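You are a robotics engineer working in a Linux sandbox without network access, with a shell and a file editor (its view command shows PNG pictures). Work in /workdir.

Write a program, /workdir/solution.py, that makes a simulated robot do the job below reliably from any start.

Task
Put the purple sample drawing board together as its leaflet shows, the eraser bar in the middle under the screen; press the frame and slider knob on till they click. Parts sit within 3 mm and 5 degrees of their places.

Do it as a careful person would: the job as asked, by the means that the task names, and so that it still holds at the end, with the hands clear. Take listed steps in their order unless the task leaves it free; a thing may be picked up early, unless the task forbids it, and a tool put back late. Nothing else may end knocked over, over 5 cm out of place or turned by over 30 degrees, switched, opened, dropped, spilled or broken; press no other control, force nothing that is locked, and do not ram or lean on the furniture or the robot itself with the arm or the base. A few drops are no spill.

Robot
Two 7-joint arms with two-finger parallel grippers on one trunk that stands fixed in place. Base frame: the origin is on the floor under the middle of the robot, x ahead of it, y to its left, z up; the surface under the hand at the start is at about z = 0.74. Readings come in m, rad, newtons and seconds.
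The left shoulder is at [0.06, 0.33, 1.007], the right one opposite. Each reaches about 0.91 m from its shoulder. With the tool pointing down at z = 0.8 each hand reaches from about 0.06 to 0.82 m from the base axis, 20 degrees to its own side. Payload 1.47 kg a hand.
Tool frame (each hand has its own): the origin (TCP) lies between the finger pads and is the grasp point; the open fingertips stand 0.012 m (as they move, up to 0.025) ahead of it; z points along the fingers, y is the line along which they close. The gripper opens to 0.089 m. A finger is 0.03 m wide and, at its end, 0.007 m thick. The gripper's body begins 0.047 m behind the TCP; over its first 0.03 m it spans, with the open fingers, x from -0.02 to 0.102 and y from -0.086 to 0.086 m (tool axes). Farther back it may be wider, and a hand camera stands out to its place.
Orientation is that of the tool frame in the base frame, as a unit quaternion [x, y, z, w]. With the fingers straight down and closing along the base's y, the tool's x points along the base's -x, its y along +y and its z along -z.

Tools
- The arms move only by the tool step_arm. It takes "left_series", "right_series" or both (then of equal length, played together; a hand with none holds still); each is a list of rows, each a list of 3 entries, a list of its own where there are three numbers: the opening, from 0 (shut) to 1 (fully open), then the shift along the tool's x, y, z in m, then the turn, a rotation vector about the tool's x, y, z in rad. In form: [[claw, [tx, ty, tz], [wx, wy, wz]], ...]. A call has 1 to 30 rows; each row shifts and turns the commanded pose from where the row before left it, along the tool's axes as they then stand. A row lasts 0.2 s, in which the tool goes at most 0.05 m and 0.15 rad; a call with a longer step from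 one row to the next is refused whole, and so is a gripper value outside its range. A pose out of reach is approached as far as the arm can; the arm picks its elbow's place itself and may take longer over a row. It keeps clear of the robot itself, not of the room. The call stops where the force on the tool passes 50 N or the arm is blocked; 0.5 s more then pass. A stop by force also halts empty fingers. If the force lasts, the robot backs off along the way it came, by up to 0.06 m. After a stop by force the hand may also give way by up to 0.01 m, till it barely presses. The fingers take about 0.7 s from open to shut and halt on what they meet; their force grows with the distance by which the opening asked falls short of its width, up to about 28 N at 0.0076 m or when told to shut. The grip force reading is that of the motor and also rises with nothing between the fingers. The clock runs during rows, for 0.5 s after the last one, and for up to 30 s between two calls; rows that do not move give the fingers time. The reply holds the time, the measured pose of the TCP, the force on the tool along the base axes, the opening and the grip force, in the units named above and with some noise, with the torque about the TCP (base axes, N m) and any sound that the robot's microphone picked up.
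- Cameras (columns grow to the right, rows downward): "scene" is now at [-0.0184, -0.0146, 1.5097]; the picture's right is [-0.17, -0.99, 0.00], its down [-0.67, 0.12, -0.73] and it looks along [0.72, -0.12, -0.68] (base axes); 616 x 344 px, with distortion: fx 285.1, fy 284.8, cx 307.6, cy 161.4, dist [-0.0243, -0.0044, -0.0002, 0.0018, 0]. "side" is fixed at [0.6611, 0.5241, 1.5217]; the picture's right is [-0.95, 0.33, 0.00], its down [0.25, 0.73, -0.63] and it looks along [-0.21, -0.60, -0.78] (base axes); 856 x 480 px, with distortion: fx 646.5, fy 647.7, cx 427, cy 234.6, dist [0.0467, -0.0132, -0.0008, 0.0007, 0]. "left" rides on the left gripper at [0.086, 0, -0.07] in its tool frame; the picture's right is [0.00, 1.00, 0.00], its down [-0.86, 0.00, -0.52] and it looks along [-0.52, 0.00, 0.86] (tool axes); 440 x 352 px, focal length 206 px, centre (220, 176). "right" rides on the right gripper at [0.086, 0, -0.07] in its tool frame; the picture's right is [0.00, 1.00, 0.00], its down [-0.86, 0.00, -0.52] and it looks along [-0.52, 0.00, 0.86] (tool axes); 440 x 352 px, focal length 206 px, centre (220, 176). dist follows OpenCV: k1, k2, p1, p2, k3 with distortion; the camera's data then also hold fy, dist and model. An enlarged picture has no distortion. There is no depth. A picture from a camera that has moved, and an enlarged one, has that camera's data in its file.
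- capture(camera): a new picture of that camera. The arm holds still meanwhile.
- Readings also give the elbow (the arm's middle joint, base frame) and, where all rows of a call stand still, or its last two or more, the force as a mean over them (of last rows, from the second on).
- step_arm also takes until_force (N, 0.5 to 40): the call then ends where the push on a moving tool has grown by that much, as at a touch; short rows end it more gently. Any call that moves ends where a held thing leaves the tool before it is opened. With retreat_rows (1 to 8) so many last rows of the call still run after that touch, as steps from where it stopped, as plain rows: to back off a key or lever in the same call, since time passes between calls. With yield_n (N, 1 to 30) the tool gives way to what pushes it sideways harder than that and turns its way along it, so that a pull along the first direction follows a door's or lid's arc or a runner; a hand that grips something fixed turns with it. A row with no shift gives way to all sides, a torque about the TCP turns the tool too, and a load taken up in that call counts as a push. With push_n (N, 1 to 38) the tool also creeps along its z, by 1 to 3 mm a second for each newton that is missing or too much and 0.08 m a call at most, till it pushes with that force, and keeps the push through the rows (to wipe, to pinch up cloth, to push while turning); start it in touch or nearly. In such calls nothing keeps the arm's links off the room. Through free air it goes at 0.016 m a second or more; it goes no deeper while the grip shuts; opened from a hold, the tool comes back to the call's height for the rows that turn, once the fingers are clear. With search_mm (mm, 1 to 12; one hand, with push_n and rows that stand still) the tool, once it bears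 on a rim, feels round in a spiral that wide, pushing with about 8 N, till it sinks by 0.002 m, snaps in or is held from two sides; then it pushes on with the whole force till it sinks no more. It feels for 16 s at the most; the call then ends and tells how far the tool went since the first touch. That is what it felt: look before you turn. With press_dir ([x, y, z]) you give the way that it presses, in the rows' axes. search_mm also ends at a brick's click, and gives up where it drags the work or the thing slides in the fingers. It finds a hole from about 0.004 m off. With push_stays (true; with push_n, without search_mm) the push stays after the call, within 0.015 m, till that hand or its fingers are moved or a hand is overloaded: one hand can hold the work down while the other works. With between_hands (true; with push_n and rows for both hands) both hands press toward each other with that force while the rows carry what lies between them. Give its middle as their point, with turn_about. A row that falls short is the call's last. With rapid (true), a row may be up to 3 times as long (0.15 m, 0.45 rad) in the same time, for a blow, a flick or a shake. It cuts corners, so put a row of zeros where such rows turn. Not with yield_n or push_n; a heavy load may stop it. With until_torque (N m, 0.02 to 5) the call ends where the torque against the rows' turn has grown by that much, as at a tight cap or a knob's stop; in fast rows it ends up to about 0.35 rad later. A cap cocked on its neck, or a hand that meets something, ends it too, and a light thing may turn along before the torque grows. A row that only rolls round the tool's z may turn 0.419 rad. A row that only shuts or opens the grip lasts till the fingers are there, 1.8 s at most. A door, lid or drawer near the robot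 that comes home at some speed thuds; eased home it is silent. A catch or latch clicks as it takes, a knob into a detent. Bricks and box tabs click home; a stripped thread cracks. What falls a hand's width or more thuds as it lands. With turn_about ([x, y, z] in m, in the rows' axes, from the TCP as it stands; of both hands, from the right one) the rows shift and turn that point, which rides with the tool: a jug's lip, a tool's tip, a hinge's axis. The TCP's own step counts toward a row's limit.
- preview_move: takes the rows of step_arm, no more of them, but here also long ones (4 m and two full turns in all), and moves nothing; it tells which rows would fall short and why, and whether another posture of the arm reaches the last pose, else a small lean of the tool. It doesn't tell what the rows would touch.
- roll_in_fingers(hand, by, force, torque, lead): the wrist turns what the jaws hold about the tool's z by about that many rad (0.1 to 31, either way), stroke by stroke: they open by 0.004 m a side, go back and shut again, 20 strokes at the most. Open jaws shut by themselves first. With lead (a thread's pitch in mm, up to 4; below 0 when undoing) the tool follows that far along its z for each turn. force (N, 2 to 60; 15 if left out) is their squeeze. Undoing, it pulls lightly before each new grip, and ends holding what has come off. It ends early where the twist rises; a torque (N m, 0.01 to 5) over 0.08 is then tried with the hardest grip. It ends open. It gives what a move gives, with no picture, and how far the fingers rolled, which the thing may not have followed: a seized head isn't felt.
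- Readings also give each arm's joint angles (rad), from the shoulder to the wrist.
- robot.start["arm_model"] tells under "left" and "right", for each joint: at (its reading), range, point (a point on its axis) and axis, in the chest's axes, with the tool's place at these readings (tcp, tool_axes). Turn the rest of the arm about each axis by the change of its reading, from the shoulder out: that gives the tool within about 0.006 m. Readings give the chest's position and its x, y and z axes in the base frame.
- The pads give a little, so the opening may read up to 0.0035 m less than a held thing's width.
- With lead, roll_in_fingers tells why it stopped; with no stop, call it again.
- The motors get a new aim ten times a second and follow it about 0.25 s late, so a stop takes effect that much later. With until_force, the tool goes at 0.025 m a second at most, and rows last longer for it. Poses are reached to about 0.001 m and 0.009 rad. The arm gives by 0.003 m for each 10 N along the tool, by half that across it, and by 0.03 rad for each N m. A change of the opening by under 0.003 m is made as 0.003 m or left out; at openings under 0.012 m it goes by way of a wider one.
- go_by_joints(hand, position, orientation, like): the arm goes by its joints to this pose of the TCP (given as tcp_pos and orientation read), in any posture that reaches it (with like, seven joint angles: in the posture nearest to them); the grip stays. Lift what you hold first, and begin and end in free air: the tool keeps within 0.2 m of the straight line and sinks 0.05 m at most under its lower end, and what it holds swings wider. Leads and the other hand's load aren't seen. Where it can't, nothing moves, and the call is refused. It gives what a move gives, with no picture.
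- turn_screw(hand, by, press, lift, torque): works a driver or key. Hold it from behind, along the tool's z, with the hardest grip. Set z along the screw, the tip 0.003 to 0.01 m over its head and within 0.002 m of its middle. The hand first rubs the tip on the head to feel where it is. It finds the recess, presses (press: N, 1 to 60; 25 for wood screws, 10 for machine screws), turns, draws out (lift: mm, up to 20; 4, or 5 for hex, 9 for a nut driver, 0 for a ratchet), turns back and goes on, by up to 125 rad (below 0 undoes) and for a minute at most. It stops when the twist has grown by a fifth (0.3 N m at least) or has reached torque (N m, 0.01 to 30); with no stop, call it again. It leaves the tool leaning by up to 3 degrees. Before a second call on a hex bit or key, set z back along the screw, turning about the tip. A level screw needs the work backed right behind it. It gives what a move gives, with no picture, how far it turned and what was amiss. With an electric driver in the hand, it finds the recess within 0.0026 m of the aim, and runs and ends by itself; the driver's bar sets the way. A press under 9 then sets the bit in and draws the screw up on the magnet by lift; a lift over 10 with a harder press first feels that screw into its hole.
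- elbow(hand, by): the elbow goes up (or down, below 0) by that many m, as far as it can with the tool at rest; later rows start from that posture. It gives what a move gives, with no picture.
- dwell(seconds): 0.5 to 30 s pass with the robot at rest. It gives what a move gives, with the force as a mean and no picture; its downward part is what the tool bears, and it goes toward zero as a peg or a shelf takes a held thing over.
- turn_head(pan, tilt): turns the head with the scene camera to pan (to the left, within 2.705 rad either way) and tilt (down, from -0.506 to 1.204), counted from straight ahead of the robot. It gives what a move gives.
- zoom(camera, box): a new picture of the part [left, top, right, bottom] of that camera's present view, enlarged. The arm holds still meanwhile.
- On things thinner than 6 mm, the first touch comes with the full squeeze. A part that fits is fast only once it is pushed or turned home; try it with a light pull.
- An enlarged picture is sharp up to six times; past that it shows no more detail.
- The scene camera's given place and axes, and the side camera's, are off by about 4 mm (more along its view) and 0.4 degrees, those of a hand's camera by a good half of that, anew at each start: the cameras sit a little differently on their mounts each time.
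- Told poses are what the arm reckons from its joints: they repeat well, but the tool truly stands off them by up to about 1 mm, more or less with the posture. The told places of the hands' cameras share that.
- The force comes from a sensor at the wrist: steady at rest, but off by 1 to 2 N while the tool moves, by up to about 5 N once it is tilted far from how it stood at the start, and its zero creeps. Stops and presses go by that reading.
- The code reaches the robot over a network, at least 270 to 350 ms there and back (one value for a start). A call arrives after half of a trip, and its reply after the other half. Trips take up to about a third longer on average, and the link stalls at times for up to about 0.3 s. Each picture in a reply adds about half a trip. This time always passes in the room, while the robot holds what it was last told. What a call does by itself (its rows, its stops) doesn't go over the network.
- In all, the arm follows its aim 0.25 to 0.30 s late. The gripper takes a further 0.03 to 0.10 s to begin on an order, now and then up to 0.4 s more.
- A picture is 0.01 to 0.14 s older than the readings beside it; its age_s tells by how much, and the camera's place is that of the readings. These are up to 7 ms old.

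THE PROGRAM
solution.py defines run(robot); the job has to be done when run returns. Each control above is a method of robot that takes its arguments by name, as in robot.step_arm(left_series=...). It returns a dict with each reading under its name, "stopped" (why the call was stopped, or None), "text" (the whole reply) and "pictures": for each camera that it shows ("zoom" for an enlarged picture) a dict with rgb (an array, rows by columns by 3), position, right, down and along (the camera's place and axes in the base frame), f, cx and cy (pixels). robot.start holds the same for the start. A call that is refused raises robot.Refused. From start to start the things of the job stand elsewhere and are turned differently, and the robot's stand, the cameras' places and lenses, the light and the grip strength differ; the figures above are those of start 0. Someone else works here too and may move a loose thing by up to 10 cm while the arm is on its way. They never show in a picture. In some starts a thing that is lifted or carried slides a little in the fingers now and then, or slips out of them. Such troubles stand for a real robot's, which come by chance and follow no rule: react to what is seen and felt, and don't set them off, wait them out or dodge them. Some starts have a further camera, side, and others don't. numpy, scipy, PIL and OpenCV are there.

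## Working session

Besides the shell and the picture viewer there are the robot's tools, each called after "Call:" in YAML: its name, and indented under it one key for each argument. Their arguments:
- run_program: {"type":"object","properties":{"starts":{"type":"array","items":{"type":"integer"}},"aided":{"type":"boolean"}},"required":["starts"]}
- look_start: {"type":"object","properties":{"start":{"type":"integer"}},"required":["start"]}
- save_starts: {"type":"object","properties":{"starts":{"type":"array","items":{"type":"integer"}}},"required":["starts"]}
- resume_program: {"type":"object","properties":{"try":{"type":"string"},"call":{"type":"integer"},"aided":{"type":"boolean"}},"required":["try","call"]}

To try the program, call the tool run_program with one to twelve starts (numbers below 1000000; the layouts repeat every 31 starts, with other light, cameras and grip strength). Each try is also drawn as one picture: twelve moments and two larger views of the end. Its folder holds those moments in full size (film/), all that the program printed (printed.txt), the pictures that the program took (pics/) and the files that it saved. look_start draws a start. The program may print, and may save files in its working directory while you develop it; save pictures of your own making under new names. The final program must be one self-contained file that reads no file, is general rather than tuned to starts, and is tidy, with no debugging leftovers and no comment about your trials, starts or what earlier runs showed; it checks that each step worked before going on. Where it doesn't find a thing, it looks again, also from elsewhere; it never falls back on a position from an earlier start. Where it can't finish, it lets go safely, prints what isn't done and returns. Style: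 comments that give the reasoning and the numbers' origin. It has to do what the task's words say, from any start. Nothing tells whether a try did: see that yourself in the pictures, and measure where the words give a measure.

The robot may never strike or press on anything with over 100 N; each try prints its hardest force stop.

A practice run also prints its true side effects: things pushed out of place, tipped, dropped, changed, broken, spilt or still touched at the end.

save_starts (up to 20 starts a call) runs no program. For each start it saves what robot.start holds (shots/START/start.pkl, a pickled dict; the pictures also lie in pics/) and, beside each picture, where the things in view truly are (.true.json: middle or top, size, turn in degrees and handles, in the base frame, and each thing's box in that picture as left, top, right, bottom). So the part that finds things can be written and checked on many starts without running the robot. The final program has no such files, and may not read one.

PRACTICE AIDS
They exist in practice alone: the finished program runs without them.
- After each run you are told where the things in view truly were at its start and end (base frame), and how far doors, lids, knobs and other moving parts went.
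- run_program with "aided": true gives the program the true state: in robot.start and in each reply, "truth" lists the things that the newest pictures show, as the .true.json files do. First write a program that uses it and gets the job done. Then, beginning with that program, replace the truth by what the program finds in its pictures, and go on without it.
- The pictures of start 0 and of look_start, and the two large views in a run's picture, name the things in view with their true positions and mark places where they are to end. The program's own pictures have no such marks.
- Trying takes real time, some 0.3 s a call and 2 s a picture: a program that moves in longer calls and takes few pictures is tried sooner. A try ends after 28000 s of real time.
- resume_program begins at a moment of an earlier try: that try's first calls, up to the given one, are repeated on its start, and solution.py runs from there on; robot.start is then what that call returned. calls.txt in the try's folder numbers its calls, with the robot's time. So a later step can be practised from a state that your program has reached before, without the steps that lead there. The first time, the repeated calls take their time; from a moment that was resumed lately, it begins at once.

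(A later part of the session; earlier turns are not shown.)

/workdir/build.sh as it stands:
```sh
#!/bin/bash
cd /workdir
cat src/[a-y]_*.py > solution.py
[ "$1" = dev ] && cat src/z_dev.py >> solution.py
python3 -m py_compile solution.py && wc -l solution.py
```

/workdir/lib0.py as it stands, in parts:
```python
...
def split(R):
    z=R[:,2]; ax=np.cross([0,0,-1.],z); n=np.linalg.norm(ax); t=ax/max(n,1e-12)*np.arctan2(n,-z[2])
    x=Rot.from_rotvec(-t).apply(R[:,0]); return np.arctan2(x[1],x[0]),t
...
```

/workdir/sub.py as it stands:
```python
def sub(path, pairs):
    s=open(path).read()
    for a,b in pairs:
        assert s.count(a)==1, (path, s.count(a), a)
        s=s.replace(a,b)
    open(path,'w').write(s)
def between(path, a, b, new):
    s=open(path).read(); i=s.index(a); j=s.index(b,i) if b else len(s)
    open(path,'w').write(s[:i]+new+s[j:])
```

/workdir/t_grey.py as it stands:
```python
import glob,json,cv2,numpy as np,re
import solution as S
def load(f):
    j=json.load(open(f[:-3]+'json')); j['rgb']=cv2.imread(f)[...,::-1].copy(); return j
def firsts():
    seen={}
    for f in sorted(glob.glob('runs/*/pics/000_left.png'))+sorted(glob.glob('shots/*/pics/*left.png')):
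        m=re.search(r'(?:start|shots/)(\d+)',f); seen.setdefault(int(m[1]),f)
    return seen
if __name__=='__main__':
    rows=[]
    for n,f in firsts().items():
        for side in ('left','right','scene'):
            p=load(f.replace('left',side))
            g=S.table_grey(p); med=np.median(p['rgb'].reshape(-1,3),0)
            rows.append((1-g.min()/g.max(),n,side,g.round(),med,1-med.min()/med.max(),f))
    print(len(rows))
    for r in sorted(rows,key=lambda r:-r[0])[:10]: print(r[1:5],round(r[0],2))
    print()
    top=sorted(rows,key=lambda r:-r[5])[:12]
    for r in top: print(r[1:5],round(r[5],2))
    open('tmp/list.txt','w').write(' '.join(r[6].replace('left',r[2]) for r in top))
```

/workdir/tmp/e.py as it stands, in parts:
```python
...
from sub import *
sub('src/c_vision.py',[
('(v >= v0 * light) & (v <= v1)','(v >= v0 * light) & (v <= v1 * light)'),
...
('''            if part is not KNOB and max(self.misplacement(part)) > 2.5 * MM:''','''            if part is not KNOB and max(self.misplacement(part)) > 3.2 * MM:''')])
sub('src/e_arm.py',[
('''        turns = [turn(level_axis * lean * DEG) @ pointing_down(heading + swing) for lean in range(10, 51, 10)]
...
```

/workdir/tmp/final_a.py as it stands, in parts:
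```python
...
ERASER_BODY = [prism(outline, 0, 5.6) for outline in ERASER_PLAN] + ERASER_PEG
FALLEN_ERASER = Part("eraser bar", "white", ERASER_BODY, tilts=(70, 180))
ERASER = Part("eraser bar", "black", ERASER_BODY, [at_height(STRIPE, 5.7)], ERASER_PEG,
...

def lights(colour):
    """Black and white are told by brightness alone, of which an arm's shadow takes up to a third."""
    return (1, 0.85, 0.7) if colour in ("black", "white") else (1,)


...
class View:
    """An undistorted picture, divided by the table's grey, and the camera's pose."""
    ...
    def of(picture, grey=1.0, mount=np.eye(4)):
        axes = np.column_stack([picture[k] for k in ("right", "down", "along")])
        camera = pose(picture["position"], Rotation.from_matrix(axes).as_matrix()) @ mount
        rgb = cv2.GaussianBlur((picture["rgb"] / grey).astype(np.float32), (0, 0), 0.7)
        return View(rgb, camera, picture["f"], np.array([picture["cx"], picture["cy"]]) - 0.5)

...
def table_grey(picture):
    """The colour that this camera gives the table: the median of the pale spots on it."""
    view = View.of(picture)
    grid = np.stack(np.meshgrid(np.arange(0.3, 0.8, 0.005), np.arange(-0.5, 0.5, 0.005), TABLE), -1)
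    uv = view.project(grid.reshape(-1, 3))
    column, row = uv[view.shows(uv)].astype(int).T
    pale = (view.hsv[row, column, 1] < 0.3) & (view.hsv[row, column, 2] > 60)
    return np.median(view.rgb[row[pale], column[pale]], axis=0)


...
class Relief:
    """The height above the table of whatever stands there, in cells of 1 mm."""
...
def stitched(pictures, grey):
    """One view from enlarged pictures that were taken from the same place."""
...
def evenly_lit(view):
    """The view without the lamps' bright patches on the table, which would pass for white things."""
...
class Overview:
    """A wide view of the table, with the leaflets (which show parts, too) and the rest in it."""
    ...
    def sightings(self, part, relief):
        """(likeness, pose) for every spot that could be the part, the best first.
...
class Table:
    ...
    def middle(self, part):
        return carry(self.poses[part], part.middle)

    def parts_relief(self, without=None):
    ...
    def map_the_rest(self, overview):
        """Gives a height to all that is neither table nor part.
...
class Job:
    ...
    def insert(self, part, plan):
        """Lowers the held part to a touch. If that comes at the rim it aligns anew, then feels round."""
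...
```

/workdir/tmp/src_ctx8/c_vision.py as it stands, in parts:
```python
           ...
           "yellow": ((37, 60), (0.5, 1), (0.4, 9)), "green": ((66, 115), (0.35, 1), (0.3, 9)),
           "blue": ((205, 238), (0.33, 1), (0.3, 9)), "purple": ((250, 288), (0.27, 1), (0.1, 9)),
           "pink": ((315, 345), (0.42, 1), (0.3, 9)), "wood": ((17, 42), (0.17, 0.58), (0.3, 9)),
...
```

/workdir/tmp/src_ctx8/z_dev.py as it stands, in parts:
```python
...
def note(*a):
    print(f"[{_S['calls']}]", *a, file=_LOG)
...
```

View /workdir/tmp/m.png

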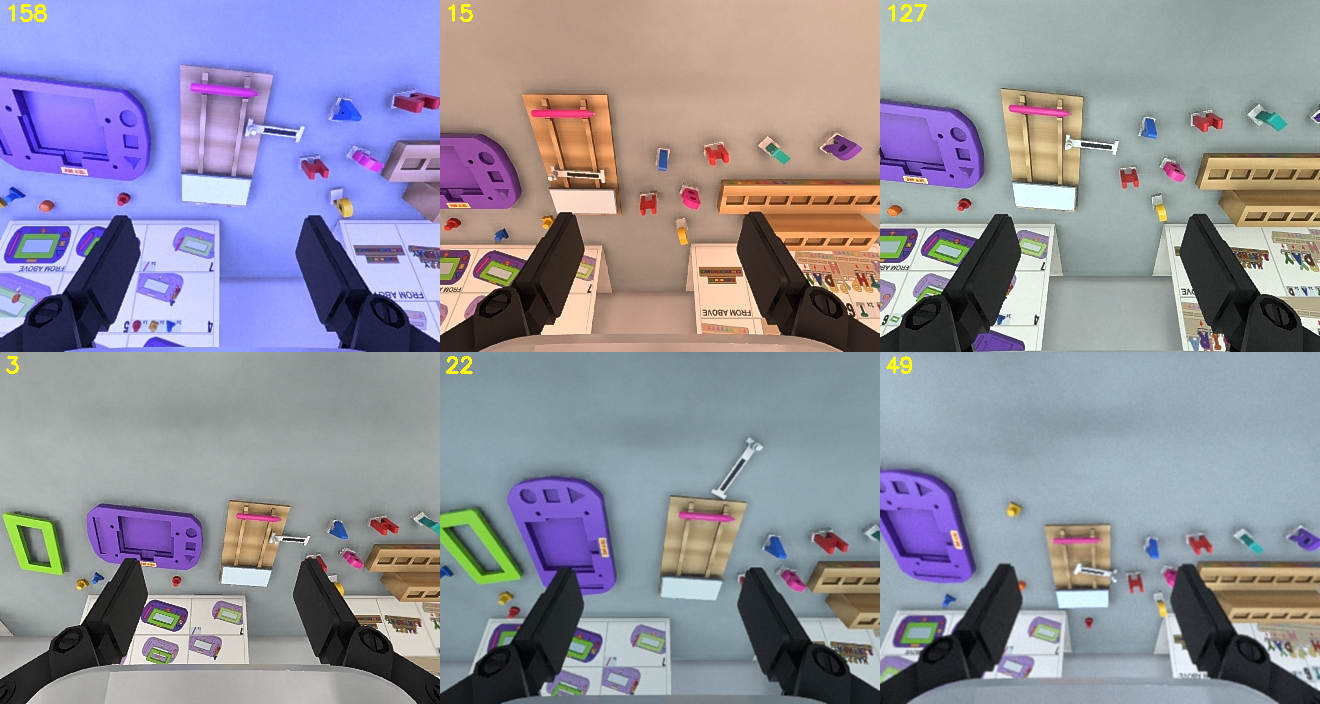

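```bash
cd /workdir && python3 - <<'E'
from sub import sub, between
sub('src/e_arm.py',[
('''    """The colour that this camera gives the table: the median of the pale spots on it."""
''','''    """The colour that this camera gives the table, whatever its cast: most of the table is bare."""
'''),
('''    pale = (view.hsv[row, column, 1] < 0.3) & (view.hsv[row, column, 2] > 60)
    return np.median(view.rgb[row[pale], column[pale]], axis=0)
''','''    colours = view.rgb[row, column]
    colours = colours[colours.max(1) > 60]  # darker ones are the fingers
    relative = colours / np.median(colours, axis=0)
    colours = colours[relative.min(1) > 0.8 * relative.max(1)]
    # A clipped pixel still tells the brightness, by its weakest channel, but not the cast.
    weakest = colours.min(1, keepdims=True)
    unclipped = colours.max(1) <= max(CLIPPED, np.percentile(colours.max(1), 5))
    return np.median((colours / weakest)[unclipped], axis=0) * np.median(weakest)
''')])
sub('src/c_vision.py',[
('''        rgb = cv2.GaussianBlur((picture["rgb"] / grey).astype(np.float32), (0, 0), 0.7)
''','''        rgb = np.float32(picture["rgb"] / grey)
        # A clipped channel is truly brighter. Raising it to the weaker of the others keeps white things white.
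        rgb = np.where(picture["rgb"] > CLIPPED, np.maximum(rgb, np.median(rgb, axis=2, keepdims=True)), rgb)
        rgb = cv2.GaussianBlur(rgb, (0, 0), 0.7)
'''),
('''

def lights(colour):''','''CLIPPED = 250  # of 255, less the grain


def lights(colour):''')])
E
./build.sh && python3 - <<'E'
import importlib.util, numpy as np, glob, cv2
from t_grey import *
sp=importlib.util.spec_from_file_location('old','tmp/final_a.py'); O=importlib.util.module_from_spec(sp); sp.loader.exec_module(O)
rows=[]
for n,f in firsts().items():
    for side in ('left','right','scene'):
        p=load(f.replace('left',side)); a,b=O.table_grey(p),S.table_grey(p)
        rows.append((abs(a/b-1).max(),n,side,a.round(),b.round()))
print(np.percentile([r[0] for r in rows],[50,90,99]).round(3))
for r in sorted(rows,key=lambda r:-r[0])[:8]: print(round(r[0],3),r[1:])
P='runs/044_start158/pics/'
g=S.table_grey(load(P+'000_left.png'))
ims=[np.clip(S.View.of(load(P+f'{k}_zoom.png'),g).rgb*140,0,255).astype(np.uint8)[...,::-1] for k in ('046','078','111','174','315','517')]
cv2.imwrite('tmp/m.png',np.vstack([np.hstack(ims[:3]),np.hstack(ims[3:])]))
E
```

```text
1855 solution.py
[0.002 0.004 0.006]
0.279 (158, 'left', array([188., 167., 224.], dtype=float32), array([147., 160., 285.], dtype=float32))
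0.01 (22, 'left', array([134., 153., 161.], dtype=float32), array([133., 153., 163.], dtype=float32))
0.007 (159, 'left', array([183., 188., 179.], dtype=float32), array([182., 188., 179.], dtype=float32))
0.006 (134, 'scene', array([141., 154., 165.], dtype=float32), array([141., 155., 166.], dtype=float32))
0.006 (149, 'scene', array([142., 153., 157.], dtype=float32), array([142., 154., 158.], dtype=float32))
0.006 (126, 'scene', array([118., 129., 125.], dtype=float32), array([118., 129., 125.], dtype=float32))
0.006 (6, 'scene', array([136., 153., 156.], dtype=float32), array([136., 154., 157.], dtype=float32))
0.005 (165, 'left', array([130., 137., 142.], dtype=float32), array([130., 138., 143.], dtype=float32))
```

View /workdir/tmp/m.png

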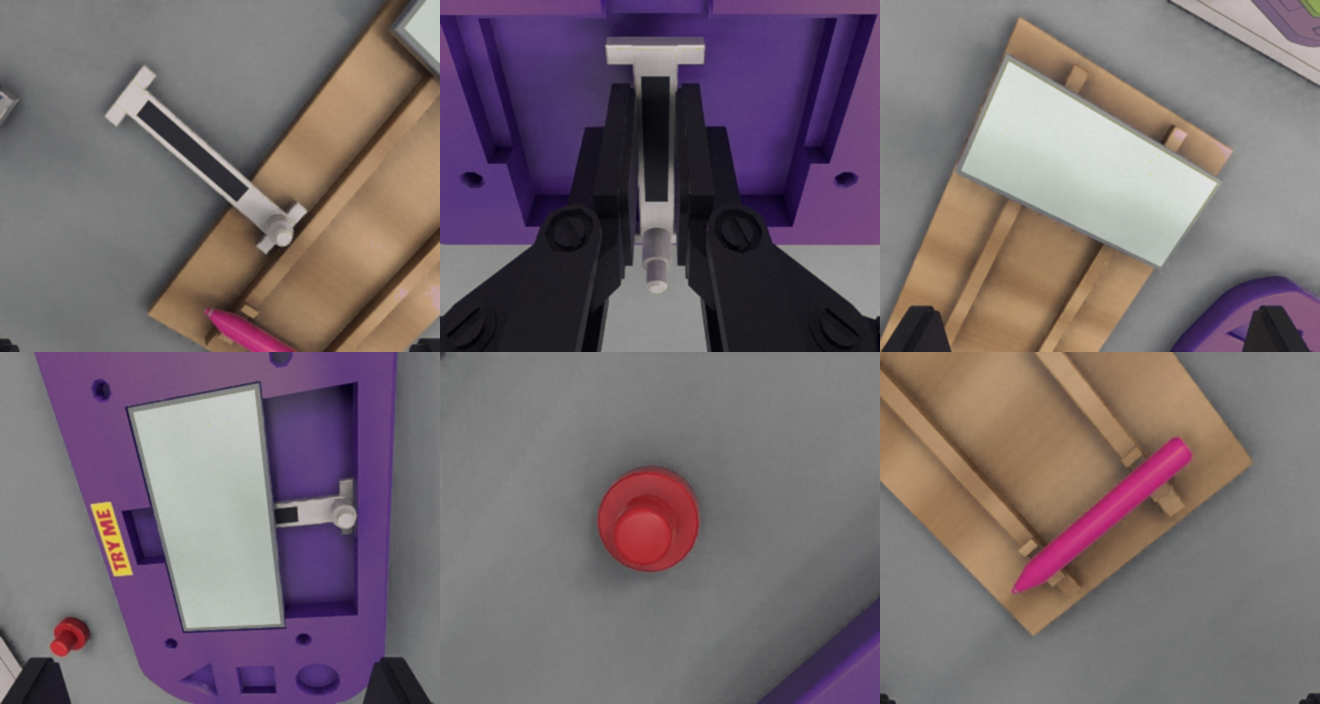

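```bash
cd /workdir && python3 - <<'E'
from sub import sub
sub('src/c_vision.py',[('"purple": ((250, 288)','"purple": ((250, 302)')])
E
./build.sh; cat > t_cast.py <<'E'
import sys, numpy as np, glob, cv2
from multiprocessing import Pool
from t_grey import *
def survey(P,gain):
    ps=[load(f) for f in sorted(glob.glob(P+'/0*.png'))[4:9]]
    assert ps[0]['rgb'].shape[1]==616
    for p in ps: p['rgb']=np.clip(p['rgb']*np.array(gain),0,255).astype(np.uint8)
    g=S.table_grey(ps[0])
    ov=S.Overview(S.evenly_lit(S.stitched(ps[1:],g)))
    out={}
    t=S.Table()
    s=ov.sightings(S.CASE,S.Relief())
    if s: t.poses[S.CASE]=s[0][1]
    rel=t.parts_relief()
    for part in S.PARTS:
        s=ov.sightings(part,rel)
        if s: t.poses[part]=s[0][1]
    t.map_the_rest(ov)
    return {p.name:t.middle(p) for p in t.poses},g,(t.strangers.heights>0).mean()
def one(P):
    cv2.setNumThreads(1)
    base,g,st=survey(P,(1,1,1)); res=[]
    for name,gain in dict(blue=np.array((147,160,285))/g,red=np.array((250,160,120))/g,green=np.array((130,220,120))/g,bright=[205/g.mean()]*3,dark=[80/g.mean()]*3).items():
        o,_,s=survey(P,gain)
        bad=[k.split()[0] for k in base if k not in o or np.linalg.norm(o[k]-base[k])>0.012]
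        if bad or abs(s-st)>0.005: res.append((name,bad,round(s-st,3)))
    return P,len(base),res
if __name__=='__main__':
    G=[S.table_grey(load(f.replace('left',side))) for n,f in firsts().items() for side in ('left','right','scene')]
    print('brightness',np.percentile([g.min() for g in G],[0,1,50,99,100]).round())
    with Pool(4) as pool:
        for r in pool.map(one,sorted(glob.glob('runs/044_*/pics'))): print(r)
E
OMP_NUM_THREADS=1 OPENBLAS_NUM_THREADS=1 python3 t_cast.py
```

```text
1855 solution.py
brightness [ 92. 104. 152. 193. 228.]
Still running in the background as job /tmp/bash_jobs.1000/c2f0e6e2b5c4 (pid 9253).
```

```bash
cd /workdir && ps aux | grep t_cast | head -6 | cut -c1-110; kill -- -$(cat /tmp/bash_jobs.1000/c2f0e6e2b5c4/pid); nproc; sed -i 's/from multiprocessing import Pool/from multiprocessing import get_context/; s/with Pool(4)/with get_context("spawn").Pool(4)/' t_cast.py; time OMP_NUM_THREADS=1 OPENBLAS_NUM_THREADS=1 timeout 500 python3 t_cast.py
```

```text
agent     9395  0.0  0.0   4320  2688 ?        S    08:22   0:00 grep t_cast
2
brightness [ 92. 104. 152. 193. 228.]
('runs/044_start154/pics', 9, [('red', ['knob', 'stylus'], np.float64(-0.002))])
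('runs/044_start155/pics', 9, [('red', ['knob', 'stylus'], np.float64(-0.003)), ('bright', [], np.float64(-0.006))])
('runs/044_start156/pics', 9, [('red', ['knob', 'stylus'], np.float64(-0.035)), ('bright', [], np.float64(-0.029))])
('runs/044_start157/pics', 9, [('red', ['knob'], np.float64(-0.037)), ('bright', [], np.float64(-0.012))])
('runs/044_start158/pics', 9, [('blue', ['eraser'], np.float64(-0.0)), ('red', ['knob'], np.float64(-0.034)), ('bright', [], np.float64(-0.045))])
('runs/044_start159/pics', 9, [('red', ['knob', 'stylus'], np.float64(-0.003)), ('bright', ['screen'], np.float64(-0.005))])
('runs/044_start160/pics', 9, [('red', ['knob', 'stylus'], np.float64(0.001)), ('bright', ['screen', 'stylus'], np.float64(-0.005))])
('runs/044_start161/pics', 9, [('red', ['knob', 'stylus'], np.float64(-0.036)), ('bright', [], np.float64(-0.005))])
('runs/044_start162/pics', 9, [('blue', [], np.float64(-0.016)), ('red', ['knob'], np.float64(-0.044))])
('runs/044_start163/pics', 9, [('blue', ['screen'], np.float64(-0.021)), ('red', ['eraser', 'knob', 'stylus'], np.float64(-0.041)), ('green', ['eraser'], np.float64(0.0)), ('dark', ['eraser'], np.float64(0.0))])
('runs/044_start164/pics', 9, [('blue', ['eraser'], np.float64(-0.001)), ('red', ['eraser', 'knob'], np.float64(-0.019)), ('green', ['eraser'], np.float64(0.0)), ('bright', ['eraser'], np.float64(-0.003)), ('dark', ['eraser'], np.float64(0.0))])
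('runs/044_start165/pics', 9, [('red', ['knob', 'stylus'], np.float64(-0.026))])
real	4m38.567s
user	8m36.359s
sys	0m11.420s
```

```bash
cd /workdir && cat > tmp/t1.py <<'E'
import sys; sys.path.insert(0,'.')
from t_grey import *
F=firsts()
for side in ('left','right','scene'):
    G=sorted([(round(float(S.table_grey(load(f.replace('left',side))).mean())),n) for n,f in F.items()])
    print(side,G[:4],G[-5:])
import t_cast
for n in (163,164):
    P=f'runs/044_start{n}/pics'
    b,g,_=t_cast.survey(P,(1,1,1)); o,_,_=t_cast.survey(P,[80/g.mean()]*3)
    print(n,b.get('eraser bar'),o.get('eraser bar'))
E
OMP_NUM_THREADS=1 timeout 400 python3 tmp/t1.py
```

```text
left [(117, 26), (133, 21), (133, 114), (134, 155)] [(196, 30), (197, 150), (197, 158), (205, 12), (233, 162)]
right [(125, 152), (128, 165), (132, 132), (144, 120)] [(195, 53), (196, 13), (198, 6), (213, 61), (233, 146)]
scene [(98, 135), (106, 2), (108, 15), (108, 142)] [(160, 53), (161, 28), (163, 7), (170, 136), (178, 133)]
163 [0.6362172  0.20212441 0.76146874] [0.64287376 0.20762867 0.75205713]
164 [0.60908819 0.19417348 0.79837908] [0.56347891 0.23556631 0.7707688 ]
```

```bash
cd /workdir && ./build.sh && awk 'length>120' solution.py | wc -l; cp solution.py tmp/final_b.py
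```

```text
1855 solution.py
0
```

Call:
run_program:
  starts: [158,15,166,167,168,169,170,171,172,173,174,175]

```text
start 158: the program ran to its end; ended at 742 s after 458 calls; force stops 0; side effects: none; picture: runs/045_start158/film.png
truly, at the start (base frame, m): drawing board case middle [0.608, -0.008, 0.75], turned -97.0 degrees; eraser bar middle [0.606, 0.306, 0.758], turned -10.0 degrees; screen panel middle [0.707, 0.214, 0.76], turned -96.0 degrees; round shape stamp middle [0.737, 0.042, 0.751], turned -82.0 degrees; square shape stamp middle [0.748, -0.2, 0.751], turned -164.0 degrees; triangle shape stamp middle [0.724, -0.156, 0.751], turned 96.0 degrees; drawing stylus middle [0.547, 0.229, 0.761], turned -96.0 degrees; screen frame middle [0.627, -0.258, 0.748], turned -13.0 degrees; slider knob middle [0.754, -0.109, 0.747], turned -15.0 degrees; parts rest middle [0.637, 0.221, 0.75], turned -96.0 degrees; pink birthday box middle [0.41, -0.71, 0.741], turned -90.0 degrees; pink birthday box back wall middle [0.503, -0.71, 0.741], turned to -0.0 degrees (shut 90.0, open 0.0); pink birthday box left side middle [0.41, -0.603, 0.741], turned to -0.0 degrees (shut 90.0, open 0.0); pink birthday box left back ear middle [0.502, -0.603, 0.741], turned to 0.0 degrees (shut 90.0, open 0.0); capital h sign letter middle [0.66, 0.37, 0.765], turned -82.0 degrees; capital a sign letter middle [0.575, 0.395, 0.765], turned 170.0 degrees
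truly, at the end (base frame, m): drawing board case middle [0.603, -0.004, 0.75], turned -95.0 degrees; eraser bar middle [0.59, -0.004, 0.757], turned -96.0 degrees; screen panel middle [0.611, -0.006, 0.756], turned -95.0 degrees; round shape stamp middle [0.576, 0.094, 0.764], turned -132.0 degrees; square shape stamp middle [0.611, 0.091, 0.764], turned 175.0 degrees; triangle shape stamp middle [0.642, 0.085, 0.764], turned 145.0 degrees; drawing stylus middle [0.592, -0.1, 0.76], turned -5.0 degrees; screen frame middle [0.611, -0.005, 0.761], turned 85.0 degrees; slider knob middle [0.551, -0.001, 0.769], turned -34.0 degrees; pink birthday box left front ear middle [0.318, -0.603, 0.741], turned to -0.0 degrees (shut 90.0, open 0.0); pink birthday box left side middle [0.41, -0.603, 0.741], turned to -0.0 degrees (shut 90.0, open 0.0); ring case middle [0.44, -0.495, 0.753], turned -80.0 degrees; pink birthday box front wall middle [0.318, -0.71, 0.741], turned to -0.0 degrees (shut 90.0, open 0.0); pink birthday box wall top middle [0.289, -0.71, 0.741], turned to -0.0 degrees (shut 90.0, open 0.0); pink birthday box inner wall middle [0.261, -0.71, 0.741], turned to -0.0 degrees (shut 90.0, open 0.0); pink birthday box middle [0.41, -0.71, 0.741], turned -90.0 degrees
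truly, parts that move: pink birthday box back wall turns from 90 (shut) to 0 (open) degrees: -0 at the start, -0 to -0 on the way, -0 at the end; pink birthday box left side turns from 90 (shut) to 0 (open) degrees: -0 at the start, -0 to -0 on the way, -0 at the end; pink birthday box left back ear turns from 90 (shut) to 0 (open) degrees: 0 at the start, 0 to 0 on the way, 0 at the end; pink birthday box front wall turns from 90 (shut) to 0 (open) degrees: -0 at the start, -0 to -0 on the way, -0 at the end; pink birthday box left front ear turns from 90 (shut) to 0 (open) degrees: -0 at the start, -0 to -0 on the way, -0 at the end; pink birthday box lid turns from 90 (shut) to 0 (open) degrees: -0 at the start, -0 to -0 on the way, -0 at the end; pink birthday box wall top turns from 90 (shut) to 0 (open) degrees: -0 at the start, -0 to -0 on the way, -0 at the end; pink birthday box inner wall turns from 90 (shut) to 0 (open) degrees: -0 at the start, -0 to -0 on the way, -0 at the end
frame: stopped in row 3 (right hand): the held thing left the tool; the commanded pose is now the measured one
The drawing board is put together.

start 15: the program ran to its end; ended at 677 s after 412 calls; force stops 0; side effects: none; picture: runs/045_start15/film.png
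truly, at the start (base frame, m): drawing board case middle [0.607, 0.01, 0.75], turned -90.0 degrees; eraser bar middle [0.601, 0.251, 0.768], turned -4.0 degrees; screen panel middle [0.659, 0.251, 0.76], turned -91.0 degrees; round shape stamp middle [0.729, -0.043, 0.751], turned -44.0 degrees; square shape stamp middle [0.723, 0.16, 0.751], turned 104.0 degrees; triangle shape stamp middle [0.757, 0.049, 0.751], turned 58.0 degrees; drawing stylus middle [0.498, 0.252, 0.761], turned -91.0 degrees; screen frame middle [0.545, -0.224, 0.748], turned 99.0 degrees; slider knob middle [0.486, 0.0, 0.747], turned -70.0 degrees; capital a sign letter middle [0.575, 0.395, 0.765], turned 170.0 degrees; capital h sign letter middle [0.56, 0.48, 0.765], turned -78.0 degrees; capital b sign letter middle [0.645, 0.445, 0.765], turned -110.0 degrees; capital h sign letter middle [0.66, 0.37, 0.765], turned -82.0 degrees; capital t sign letter middle [0.555, 0.57, 0.765], turned -125.0 degrees; parts rest middle [0.589, 0.252, 0.75], turned -91.0 degrees; ring case middle [0.44, -0.495, 0.753], turned -80.0 degrees
truly, at the end (base frame, m): drawing board case middle [0.607, 0.013, 0.75], turned -90.0 degrees; eraser bar middle [0.593, 0.013, 0.757], turned -90.0 degrees; screen panel middle [0.615, 0.013, 0.756], turned -90.0 degrees; round shape stamp middle [0.57, 0.109, 0.764], turned -74.0 degrees; square shape stamp middle [0.605, 0.109, 0.764], turned 0.0 degrees; triangle shape stamp middle [0.638, 0.113, 0.764], turned 30.0 degrees; drawing stylus middle [0.606, -0.083, 0.76], turned 0.0 degrees; screen frame middle [0.615, 0.013, 0.761], turned 90.0 degrees; slider knob middle [0.554, 0.013, 0.769], turned -176.0 degrees; pink birthday box left front ear middle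 [0.318, -0.603, 0.741], turned to -0.0 degrees (shut 90.0, open 0.0); pink birthday box left side middle [0.411, -0.603, 0.741], turned to -0.0 degrees (shut 90.0, open 0.0); ring case middle [0.44, -0.495, 0.753], turned -80.0 degrees; pink birthday box front wall middle [0.318, -0.71, 0.741], turned to -0.0 degrees (shut 90.0, open 0.0); pink birthday box wall top middle [0.289, -0.71, 0.741], turned to -0.0 degrees (shut 90.0, open 0.0); pink birthday box inner wall middle [0.261, -0.71, 0.741], turned to -0.0 degrees (shut 90.0, open 0.0); pink birthday box middle [0.411, -0.71, 0.741], turned -90.0 degrees
truly, parts that move: pink birthday box left side turns from 90 (shut) to 0 (open) degrees: -0 at the start, -0 to -0 on the way, -0 at the end; pink birthday box left front ear turns from 90 (shut) to 0 (open) degrees: -0 at the start, -0 to -0 on the way, -0 at the end; pink birthday box left back ear turns from 90 (shut) to 0 (open) degrees: 0 at the start, 0 to 0 on the way, 0 at the end; pink birthday box front wall turns from 90 (shut) to 0 (open) degrees: -0 at the start, -0 to -0 on the way, -0 at the end; pink birthday box wall top turns from 90 (shut) to 0 (open) degrees: -0 at the start, -0 to -0 on the way, -0 at the end; pink birthday box inner wall turns from 90 (shut) to 0 (open) degrees: -0 at the start, -0 to -0 on the way, -0 at the end
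The drawing board is put together.

start 166: the program ran to its end; ended at 724 s after 411 calls; force stops 0; side effects: none; picture: runs/045_start166/film.png
truly, at the start (base frame, m): drawing board case middle [0.529, -0.016, 0.75], turned 164.0 degrees; eraser bar middle [0.483, 0.168, 0.752], turned -28.0 degrees; screen panel middle [0.728, 0.258, 0.76], turned -88.0 degrees; round shape stamp middle [0.75, -0.048, 0.751], turned -58.0 degrees; square shape stamp middle [0.695, 0.101, 0.751], turned -86.0 degrees; triangle shape stamp middle [0.745, 0.077, 0.751], turned -149.0 degrees; drawing stylus middle [0.567, 0.251, 0.761], turned -88.0 degrees; screen frame middle [0.618, -0.334, 0.748], turned 89.0 degrees; slider knob middle [0.679, -0.222, 0.747], turned 159.0 degrees; capital a sign letter middle [0.575, 0.395, 0.765], turned 170.0 degrees; parts rest middle [0.658, 0.255, 0.75], turned -88.0 degrees; capital h sign letter middle [0.66, 0.37, 0.765], turned -82.0 degrees; capital h sign letter middle [0.56, 0.48, 0.765], turned -78.0 degrees
truly, at the end (base frame, m): drawing board case middle [0.532, -0.017, 0.75], turned 164.0 degrees; eraser bar middle [0.534, -0.004, 0.757], turned 164.0 degrees; screen panel middle [0.529, -0.025, 0.756], turned -16.0 degrees; round shape stamp middle [0.634, -0.009, 0.764], turned -101.0 degrees; square shape stamp middle [0.624, -0.042, 0.764], turned 164.0 degrees; triangle shape stamp middle [0.614, -0.078, 0.764], turned 164.0 degrees; drawing stylus middle [0.439, 0.011, 0.76], turned -106.0 degrees; screen frame middle [0.529, -0.024, 0.761], turned -16.0 degrees; slider knob middle [0.545, 0.033, 0.769], turned 154.0 degrees; pink birthday box left front ear middle [0.318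, -0.603, 0.741], turned to -0.0 degrees (shut 90.0, open 0.0); pink birthday box left side middle [0.411, -0.603, 0.741], turned to -0.0 degrees (shut 90.0, open 0.0); ring case middle [0.44, -0.495, 0.753], turned -80.0 degrees; pink birthday box front wall middle [0.318, -0.71, 0.741], turned to -0.0 degrees (shut 90.0, open 0.0); pink birthday box wall top middle [0.289, -0.71, 0.741], turned to -0.0 degrees (shut 90.0, open 0.0); pink birthday box inner wall middle [0.261, -0.71, 0.741], turned to -0.0 degrees (shut 90.0, open 0.0); pink birthday box middle [0.411, -0.71, 0.741], turned -90.0 degrees
truly, parts that move: pink birthday box left front ear turns from 90 (shut) to 0 (open) degrees: -0 at the start, -0 to -0 on the way, -0 at the end; pink birthday box left side turns from 90 (shut) to 0 (open) degrees: -0 at the start, -0 to -0 on the way, -0 at the end; pink birthday box front wall turns from 90 (shut) to 0 (open) degrees: -0 at the start, -0 to -0 on the way, -0 at the end; pink birthday box wall top turns from 90 (shut) to 0 (open) degrees: -0 at the start, -0 to -0 on the way, -0 at the end; pink birthday box inner wall turns from 90 (shut) to 0 (open) degrees: -0 at the start, -0 to -0 on the way, -0 at the end; pink birthday box left lid wing turns from 90 (shut) to 0 (open) degrees: 0 at the start, 0 to 0 on the way, 0 at the end; pink birthday box left back ear turns from 90 (shut) to 0 (open) degrees: 0 at the start, 0 to 0 on the way, 0 at the end
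The drawing board is put together.

start 167: the program ran to its end; ended at 784 s after 460 calls; force stops 0; side effects: none; picture: runs/045_start167/film.png
truly, at the start (base frame, m): drawing board case middle [0.578, -0.106, 0.75], turned 39.0 degrees; eraser bar middle [0.642, 0.151, 0.768], turned -5.0 degrees; screen panel middle [0.754, 0.12, 0.76], turned -95.0 degrees; round shape stamp middle [0.742, -0.274, 0.751], turned -170.0 degrees; square shape stamp middle [0.523, 0.055, 0.751], turned 113.0 degrees; triangle shape stamp middle [0.74, -0.324, 0.751], turned -122.0 degrees; drawing stylus middle [0.594, 0.134, 0.761], turned -95.0 degrees; screen frame middle [0.589, -0.317, 0.748], turned 9.0 degrees; slider knob middle [0.811, -0.272, 0.747], turned 136.0 degrees; capital a sign letter middle [0.625, 0.295, 0.765], turned 170.0 degrees; parts rest middle [0.684, 0.126, 0.75], turned -95.0 degrees; capital h sign letter middle [0.61, 0.38, 0.765], turned -78.0 degrees; capital h sign letter middle [0.71, 0.27, 0.765], turned -82.0 degrees; capital b sign letter middle [0.695, 0.345, 0.765], turned -110.0 degrees; capital t sign letter middle [0.605, 0.47, 0.765], turned -125.0 degrees
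truly, at the end (base frame, m): drawing board case middle [0.576, -0.108, 0.75], turned 39.0 degrees; eraser bar middle [0.584, -0.118, 0.757], turned 39.0 degrees; screen panel middle [0.571, -0.102, 0.756], turned 40.0 degrees; round shape stamp middle [0.525, -0.197, 0.764], turned -131.0 degrees; square shape stamp middle [0.502, -0.17, 0.764], turned 129.0 degrees; triangle shape stamp middle [0.479, -0.147, 0.764], turned 159.0 degrees; drawing stylus middle [0.652, -0.048, 0.76], turned 129.0 degrees; screen frame middle [0.571, -0.102, 0.761], turned 39.0 degrees; slider knob middle [0.608, -0.149, 0.769], turned 84.0 degrees; ring case middle [0.49, -0.595, 0.753], turned -80.0 degrees; pink birthday box left front ear middle [0.368, -0.703, 0.741], turned to -0.0 degrees (shut 90.0, open 0.0); pink birthday box left side middle [0.461, -0.703, 0.741], turned to -0.0 degrees (shut 90.0, open 0.0); capital r sign letter middle [0.6, 0.57, 0.765], turned -30.0 degrees; pink birthday box wall top middle [0.339, -0.81, 0.741], turned to -0.0 degrees (shut 90.0, open 0.0); pink birthday box inner wall middle [0.311, -0.81, 0.741], turned to -0.0 degrees (shut 90.0, open 0.0); pink birthday box front wall middle [0.368, -0.81, 0.741], turned to -0.0 degrees (shut 90.0, open 0.0)
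truly, parts that move: pink birthday box left front ear turns from 90 (shut) to 0 (open) degrees: -0 at the start, -0 to -0 on the way, -0 at the end; pink birthday box left side turns from 90 (shut) to 0 (open) degrees: -0 at the start, -0 to -0 on the way, -0 at the end; pink birthday box wall top turns from 90 (shut) to 0 (open) degrees: -0 at the start, -0 to -0 on the way, -0 at the end; pink birthday box inner wall turns from 90 (shut) to 0 (open) degrees: -0 at the start, -0 to -0 on the way, -0 at the end; pink birthday box front wall turns from 90 (shut) to 0 (open) degrees: -0 at the start, -0 to -0 on the way, -0 at the end; pink birthday box left back ear turns from 90 (shut) to 0 (open) degrees: 0 at the start, 0 to 0 on the way, 0 at the end; pink birthday box left lid wing turns from 90 (shut) to 0 (open) degrees: 0 at the start, 0 to 0 on the way, 0 at the end
The drawing board is put together.

start 168: the program ran to its end; ended at 761 s after 462 calls; force stops 0; side effects: none; picture: runs/045_start168/film.png
truly, at the start (base frame, m): drawing board case middle [0.508, -0.01, 0.75], turned 149.0 degrees; eraser bar middle [0.613, 0.177, 0.766], turned 162.0 degrees; screen panel middle [0.693, 0.222, 0.76], turned -88.0 degrees; round shape stamp middle [0.681, -0.066, 0.751], turned -35.0 degrees; square shape stamp middle [0.71, 0.117, 0.751], turned 137.0 degrees; triangle shape stamp middle [0.49, 0.328, 0.751], turned -27.0 degrees; drawing stylus middle [0.531, 0.217, 0.761], turned -88.0 degrees; screen frame middle [0.564, -0.308, 0.748], turned 79.0 degrees; slider knob middle [0.642, -0.184, 0.747], turned 143.0 degrees; capital a sign letter middle [0.575, 0.395, 0.765], turned 170.0 degrees; parts rest middle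 [0.623, 0.22, 0.75], turned -88.0 degrees; capital h sign letter middle [0.56, 0.48, 0.765], turned -78.0 degrees; capital h sign letter middle [0.66, 0.37, 0.765], turned -82.0 degrees; capital b sign letter middle [0.645, 0.445, 0.765], turned -110.0 degrees
truly, at the end (base frame, m): drawing board case middle [0.511, -0.012, 0.75], turned 149.0 degrees; eraser bar middle [0.517, 0.0, 0.757], turned 149.0 degrees; screen panel middle [0.507, -0.019, 0.756], turned -32.0 degrees; round shape stamp middle [0.611, -0.031, 0.764], turned 39.0 degrees; square shape stamp middle [0.593, -0.061, 0.764], turned 59.0 degrees; triangle shape stamp middle [0.579, -0.089, 0.764], turned -91.0 degrees; drawing stylus middle [0.43, 0.04, 0.76], turned -121.0 degrees; screen frame middle [0.507, -0.019, 0.761], turned -31.0 degrees; slider knob middle [0.537, 0.033, 0.769], turned 129.0 degrees; pink birthday box left front ear middle [0.318, -0.603, 0.741], turned to -0.0 degrees (shut 90.0, open 0.0); pink birthday box left side middle [0.411, -0.603, 0.741], turned to -0.0 degrees (shut 90.0, open 0.0); ring case middle [0.44, -0.495, 0.753], turned -80.0 degrees; pink birthday box front wall middle [0.318, -0.71, 0.741], turned to -0.0 degrees (shut 90.0, open 0.0); pink birthday box wall top middle [0.289, -0.71, 0.741], turned to -0.0 degrees (shut 90.0, open 0.0); pink birthday box inner wall middle [0.261, -0.71, 0.741], turned to -0.0 degrees (shut 90.0, open 0.0); pink birthday box middle [0.411, -0.71, 0.741], turned -90.0 degrees
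truly, parts that move: pink birthday box left front ear turns from 90 (shut) to 0 (open) degrees: -0 at the start, -0 to -0 on the way, -0 at the end; pink birthday box left side turns from 90 (shut) to 0 (open) degrees: -0 at the start, -0 to -0 on the way, -0 at the end; pink birthday box front wall turns from 90 (shut) to 0 (open) degrees: -0 at the start, -0 to -0 on the way, -0 at the end; pink birthday box wall top turns from 90 (shut) to 0 (open) degrees: -0 at the start, -0 to -0 on the way, -0 at the end; pink birthday box inner wall turns from 90 (shut) to 0 (open) degrees: -0 at the start, -0 to -0 on the way, -0 at the end; pink birthday box left back ear turns from 90 (shut) to 0 (open) degrees: 0 at the start, 0 to 0 on the way, 0 at the end; pink birthday box left lid wing turns from 90 (shut) to 0 (open) degrees: 0 at the start, 0 to 0 on the way, 0 at the end
last look: the square stamp has left its place
The drawing board is put together.

start 169: the program ran to its end; ended at 770 s after 468 calls; force stops 0; side effects: none; picture: runs/045_start169/film.png
truly, at the start (base frame, m): drawing board case middle [0.536, -0.062, 0.75], turned 83.0 degrees; eraser bar middle [0.426, 0.243, 0.752], turned 138.0 degrees; screen panel middle [0.652, 0.195, 0.76], turned -90.0 degrees; round shape stamp middle [0.744, -0.225, 0.751], turned 129.0 degrees; square shape stamp middle [0.701, 0.026, 0.751], turned -25.0 degrees; triangle shape stamp middle [0.696, -0.02, 0.751], turned -49.0 degrees; drawing stylus middle [0.491, 0.195, 0.761], turned -90.0 degrees; screen frame middle [0.711, -0.37, 0.748], turned -104.0 degrees; slider knob middle [0.654, -0.075, 0.747], turned -72.0 degrees; parts rest middle [0.582, 0.195, 0.75],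 turned -90.0 degrees; capital a sign letter middle [0.575, 0.345, 0.765], turned 170.0 degrees; ring case middle [0.44, -0.545, 0.753], turned -80.0 degrees; capital h sign letter middle [0.66, 0.32, 0.765], turned -82.0 degrees; capital h sign letter middle [0.56, 0.43, 0.765], turned -78.0 degrees; capital b sign letter middle [0.645, 0.395, 0.765], turned -110.0 degrees
truly, at the end (base frame, m): drawing board case middle [0.535, -0.062, 0.75], turned 83.0 degrees; eraser bar middle [0.548, -0.063, 0.757], turned 83.0 degrees; screen panel middle [0.527, -0.062, 0.756], turned -97.0 degrees; round shape stamp middle [0.559, -0.162, 0.764], turned 108.0 degrees; square shape stamp middle [0.524, -0.158, 0.764], turned -97.0 degrees; triangle shape stamp middle [0.494, -0.151, 0.764], turned -37.0 degrees; drawing stylus middle [0.547, 0.032, 0.761], turned 173.0 degrees; screen frame middle [0.527, -0.062, 0.761], turned -97.0 degrees; slider knob middle [0.587, -0.068, 0.769], turned -169.0 degrees; ring case middle [0.44, -0.545, 0.753], turned -80.0 degrees; pink birthday box left front ear middle [0.318, -0.653, 0.741], turned to -0.0 degrees (shut 90.0, open 0.0); pink birthday box left side middle [0.411, -0.653, 0.741], turned to -0.0 degrees (shut 90.0, open 0.0); pink birthday box left back ear middle [0.502, -0.653, 0.741], turned to 0.0 degrees (shut 90.0, open 0.0); capital r sign letter middle [0.55, 0.62, 0.765], turned -30.0 degrees; pink birthday box front wall middle [0.318, -0.76, 0.741], turned to -0.0 degrees (shut 90.0, open 0.0); capital t sign letter middle [0.555, 0.52, 0.765], turned -125.0 degrees
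truly, parts that move: pink birthday box left front ear turns from 90 (shut) to 0 (open) degrees: -0 at the start, -0 to -0 on the way, -0 at the end; pink birthday box left side turns from 90 (shut) to 0 (open) degrees: -0 at the start, -0 to -0 on the way, -0 at the end; pink birthday box left back ear turns from 90 (shut) to 0 (open) degrees: 0 at the start, 0 to 0 on the way, 0 at the end; pink birthday box front wall turns from 90 (shut) to 0 (open) degrees: -0 at the start, -0 to -0 on the way, -0 at the end; pink birthday box wall top turns from 90 (shut) to 0 (open) degrees: -0 at the start, -0 to -0 on the way, -0 at the end; pink birthday box inner wall turns from 90 (shut) to 0 (open) degrees: -0 at the start, -0 to -0 on the way, -0 at the end; pink birthday box left lid wing turns from 90 (shut) to 0 (open) degrees: 0 at the start, 0 to 0 on the way, 0 at the end
stylus: stopped in row 2 (right hand): the held thing left the tool; the commanded pose is now the measured one
The drawing board is put together.

start 170: the program ran to its end; ended at 897 s after 525 calls; force stops 0; side effects: none; picture: runs/045_start170/film.png
truly, at the start (base frame, m): drawing board case middle [0.607, 0.01, 0.75], turned -90.0 degrees; eraser bar middle [0.601, 0.251, 0.768], turned -4.0 degrees; screen panel middle [0.659, 0.251, 0.76], turned -91.0 degrees; round shape stamp middle [0.729, -0.043, 0.751], turned -44.0 degrees; square shape stamp middle [0.723, 0.16, 0.751], turned 104.0 degrees; triangle shape stamp middle [0.757, 0.049, 0.751], turned 58.0 degrees; drawing stylus middle [0.498, 0.252, 0.761], turned -91.0 degrees; screen frame middle [0.545, -0.224, 0.748], turned 99.0 degrees; slider knob middle [0.486, 0.0, 0.747], turned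 -70.0 degrees; parts rest middle [0.589, 0.252, 0.75], turned -91.0 degrees; capital a sign letter middle [0.575, 0.395, 0.765], turned 170.0 degrees; capital h sign letter middle [0.66, 0.37, 0.765], turned -82.0 degrees; capital h sign letter middle [0.56, 0.48, 0.765], turned -78.0 degrees
truly, at the end (base frame, m): drawing board case middle [0.611, 0.064, 0.75], turned -21.0 degrees; eraser bar middle [0.607, 0.052, 0.757], turned -21.0 degrees; screen panel middle [0.615, 0.072, 0.756], turned -21.0 degrees; round shape stamp middle [0.509, 0.065, 0.764], turned -67.0 degrees; square shape stamp middle [0.522, 0.098, 0.764], turned 69.0 degrees; triangle shape stamp middle [0.53, 0.129, 0.764], turned 99.0 degrees; drawing stylus middle [0.7, 0.028, 0.76], turned 69.0 degrees; screen frame middle [0.614, 0.072, 0.761], turned -21.0 degrees; slider knob middle [0.593, 0.015, 0.769], turned -92.0 degrees; pink birthday box left front ear middle [0.318, -0.603, 0.741], turned to -0.0 degrees (shut 90.0, open 0.0); pink birthday box left side middle [0.411, -0.603, 0.741], turned to -0.0 degrees (shut 90.0, open 0.0); ring case middle [0.44, -0.495, 0.753], turned -80.0 degrees; pink birthday box front wall middle [0.318, -0.71, 0.741], turned to -0.0 degrees (shut 90.0, open 0.0); pink birthday box wall top middle [0.289, -0.71, 0.741], turned to -0.0 degrees (shut 90.0, open 0.0); pink birthday box inner wall middle [0.261, -0.71, 0.741], turned to -0.0 degrees (shut 90.0, open 0.0); pink birthday box middle [0.411, -0.71, 0.741], turned -90.0 degrees
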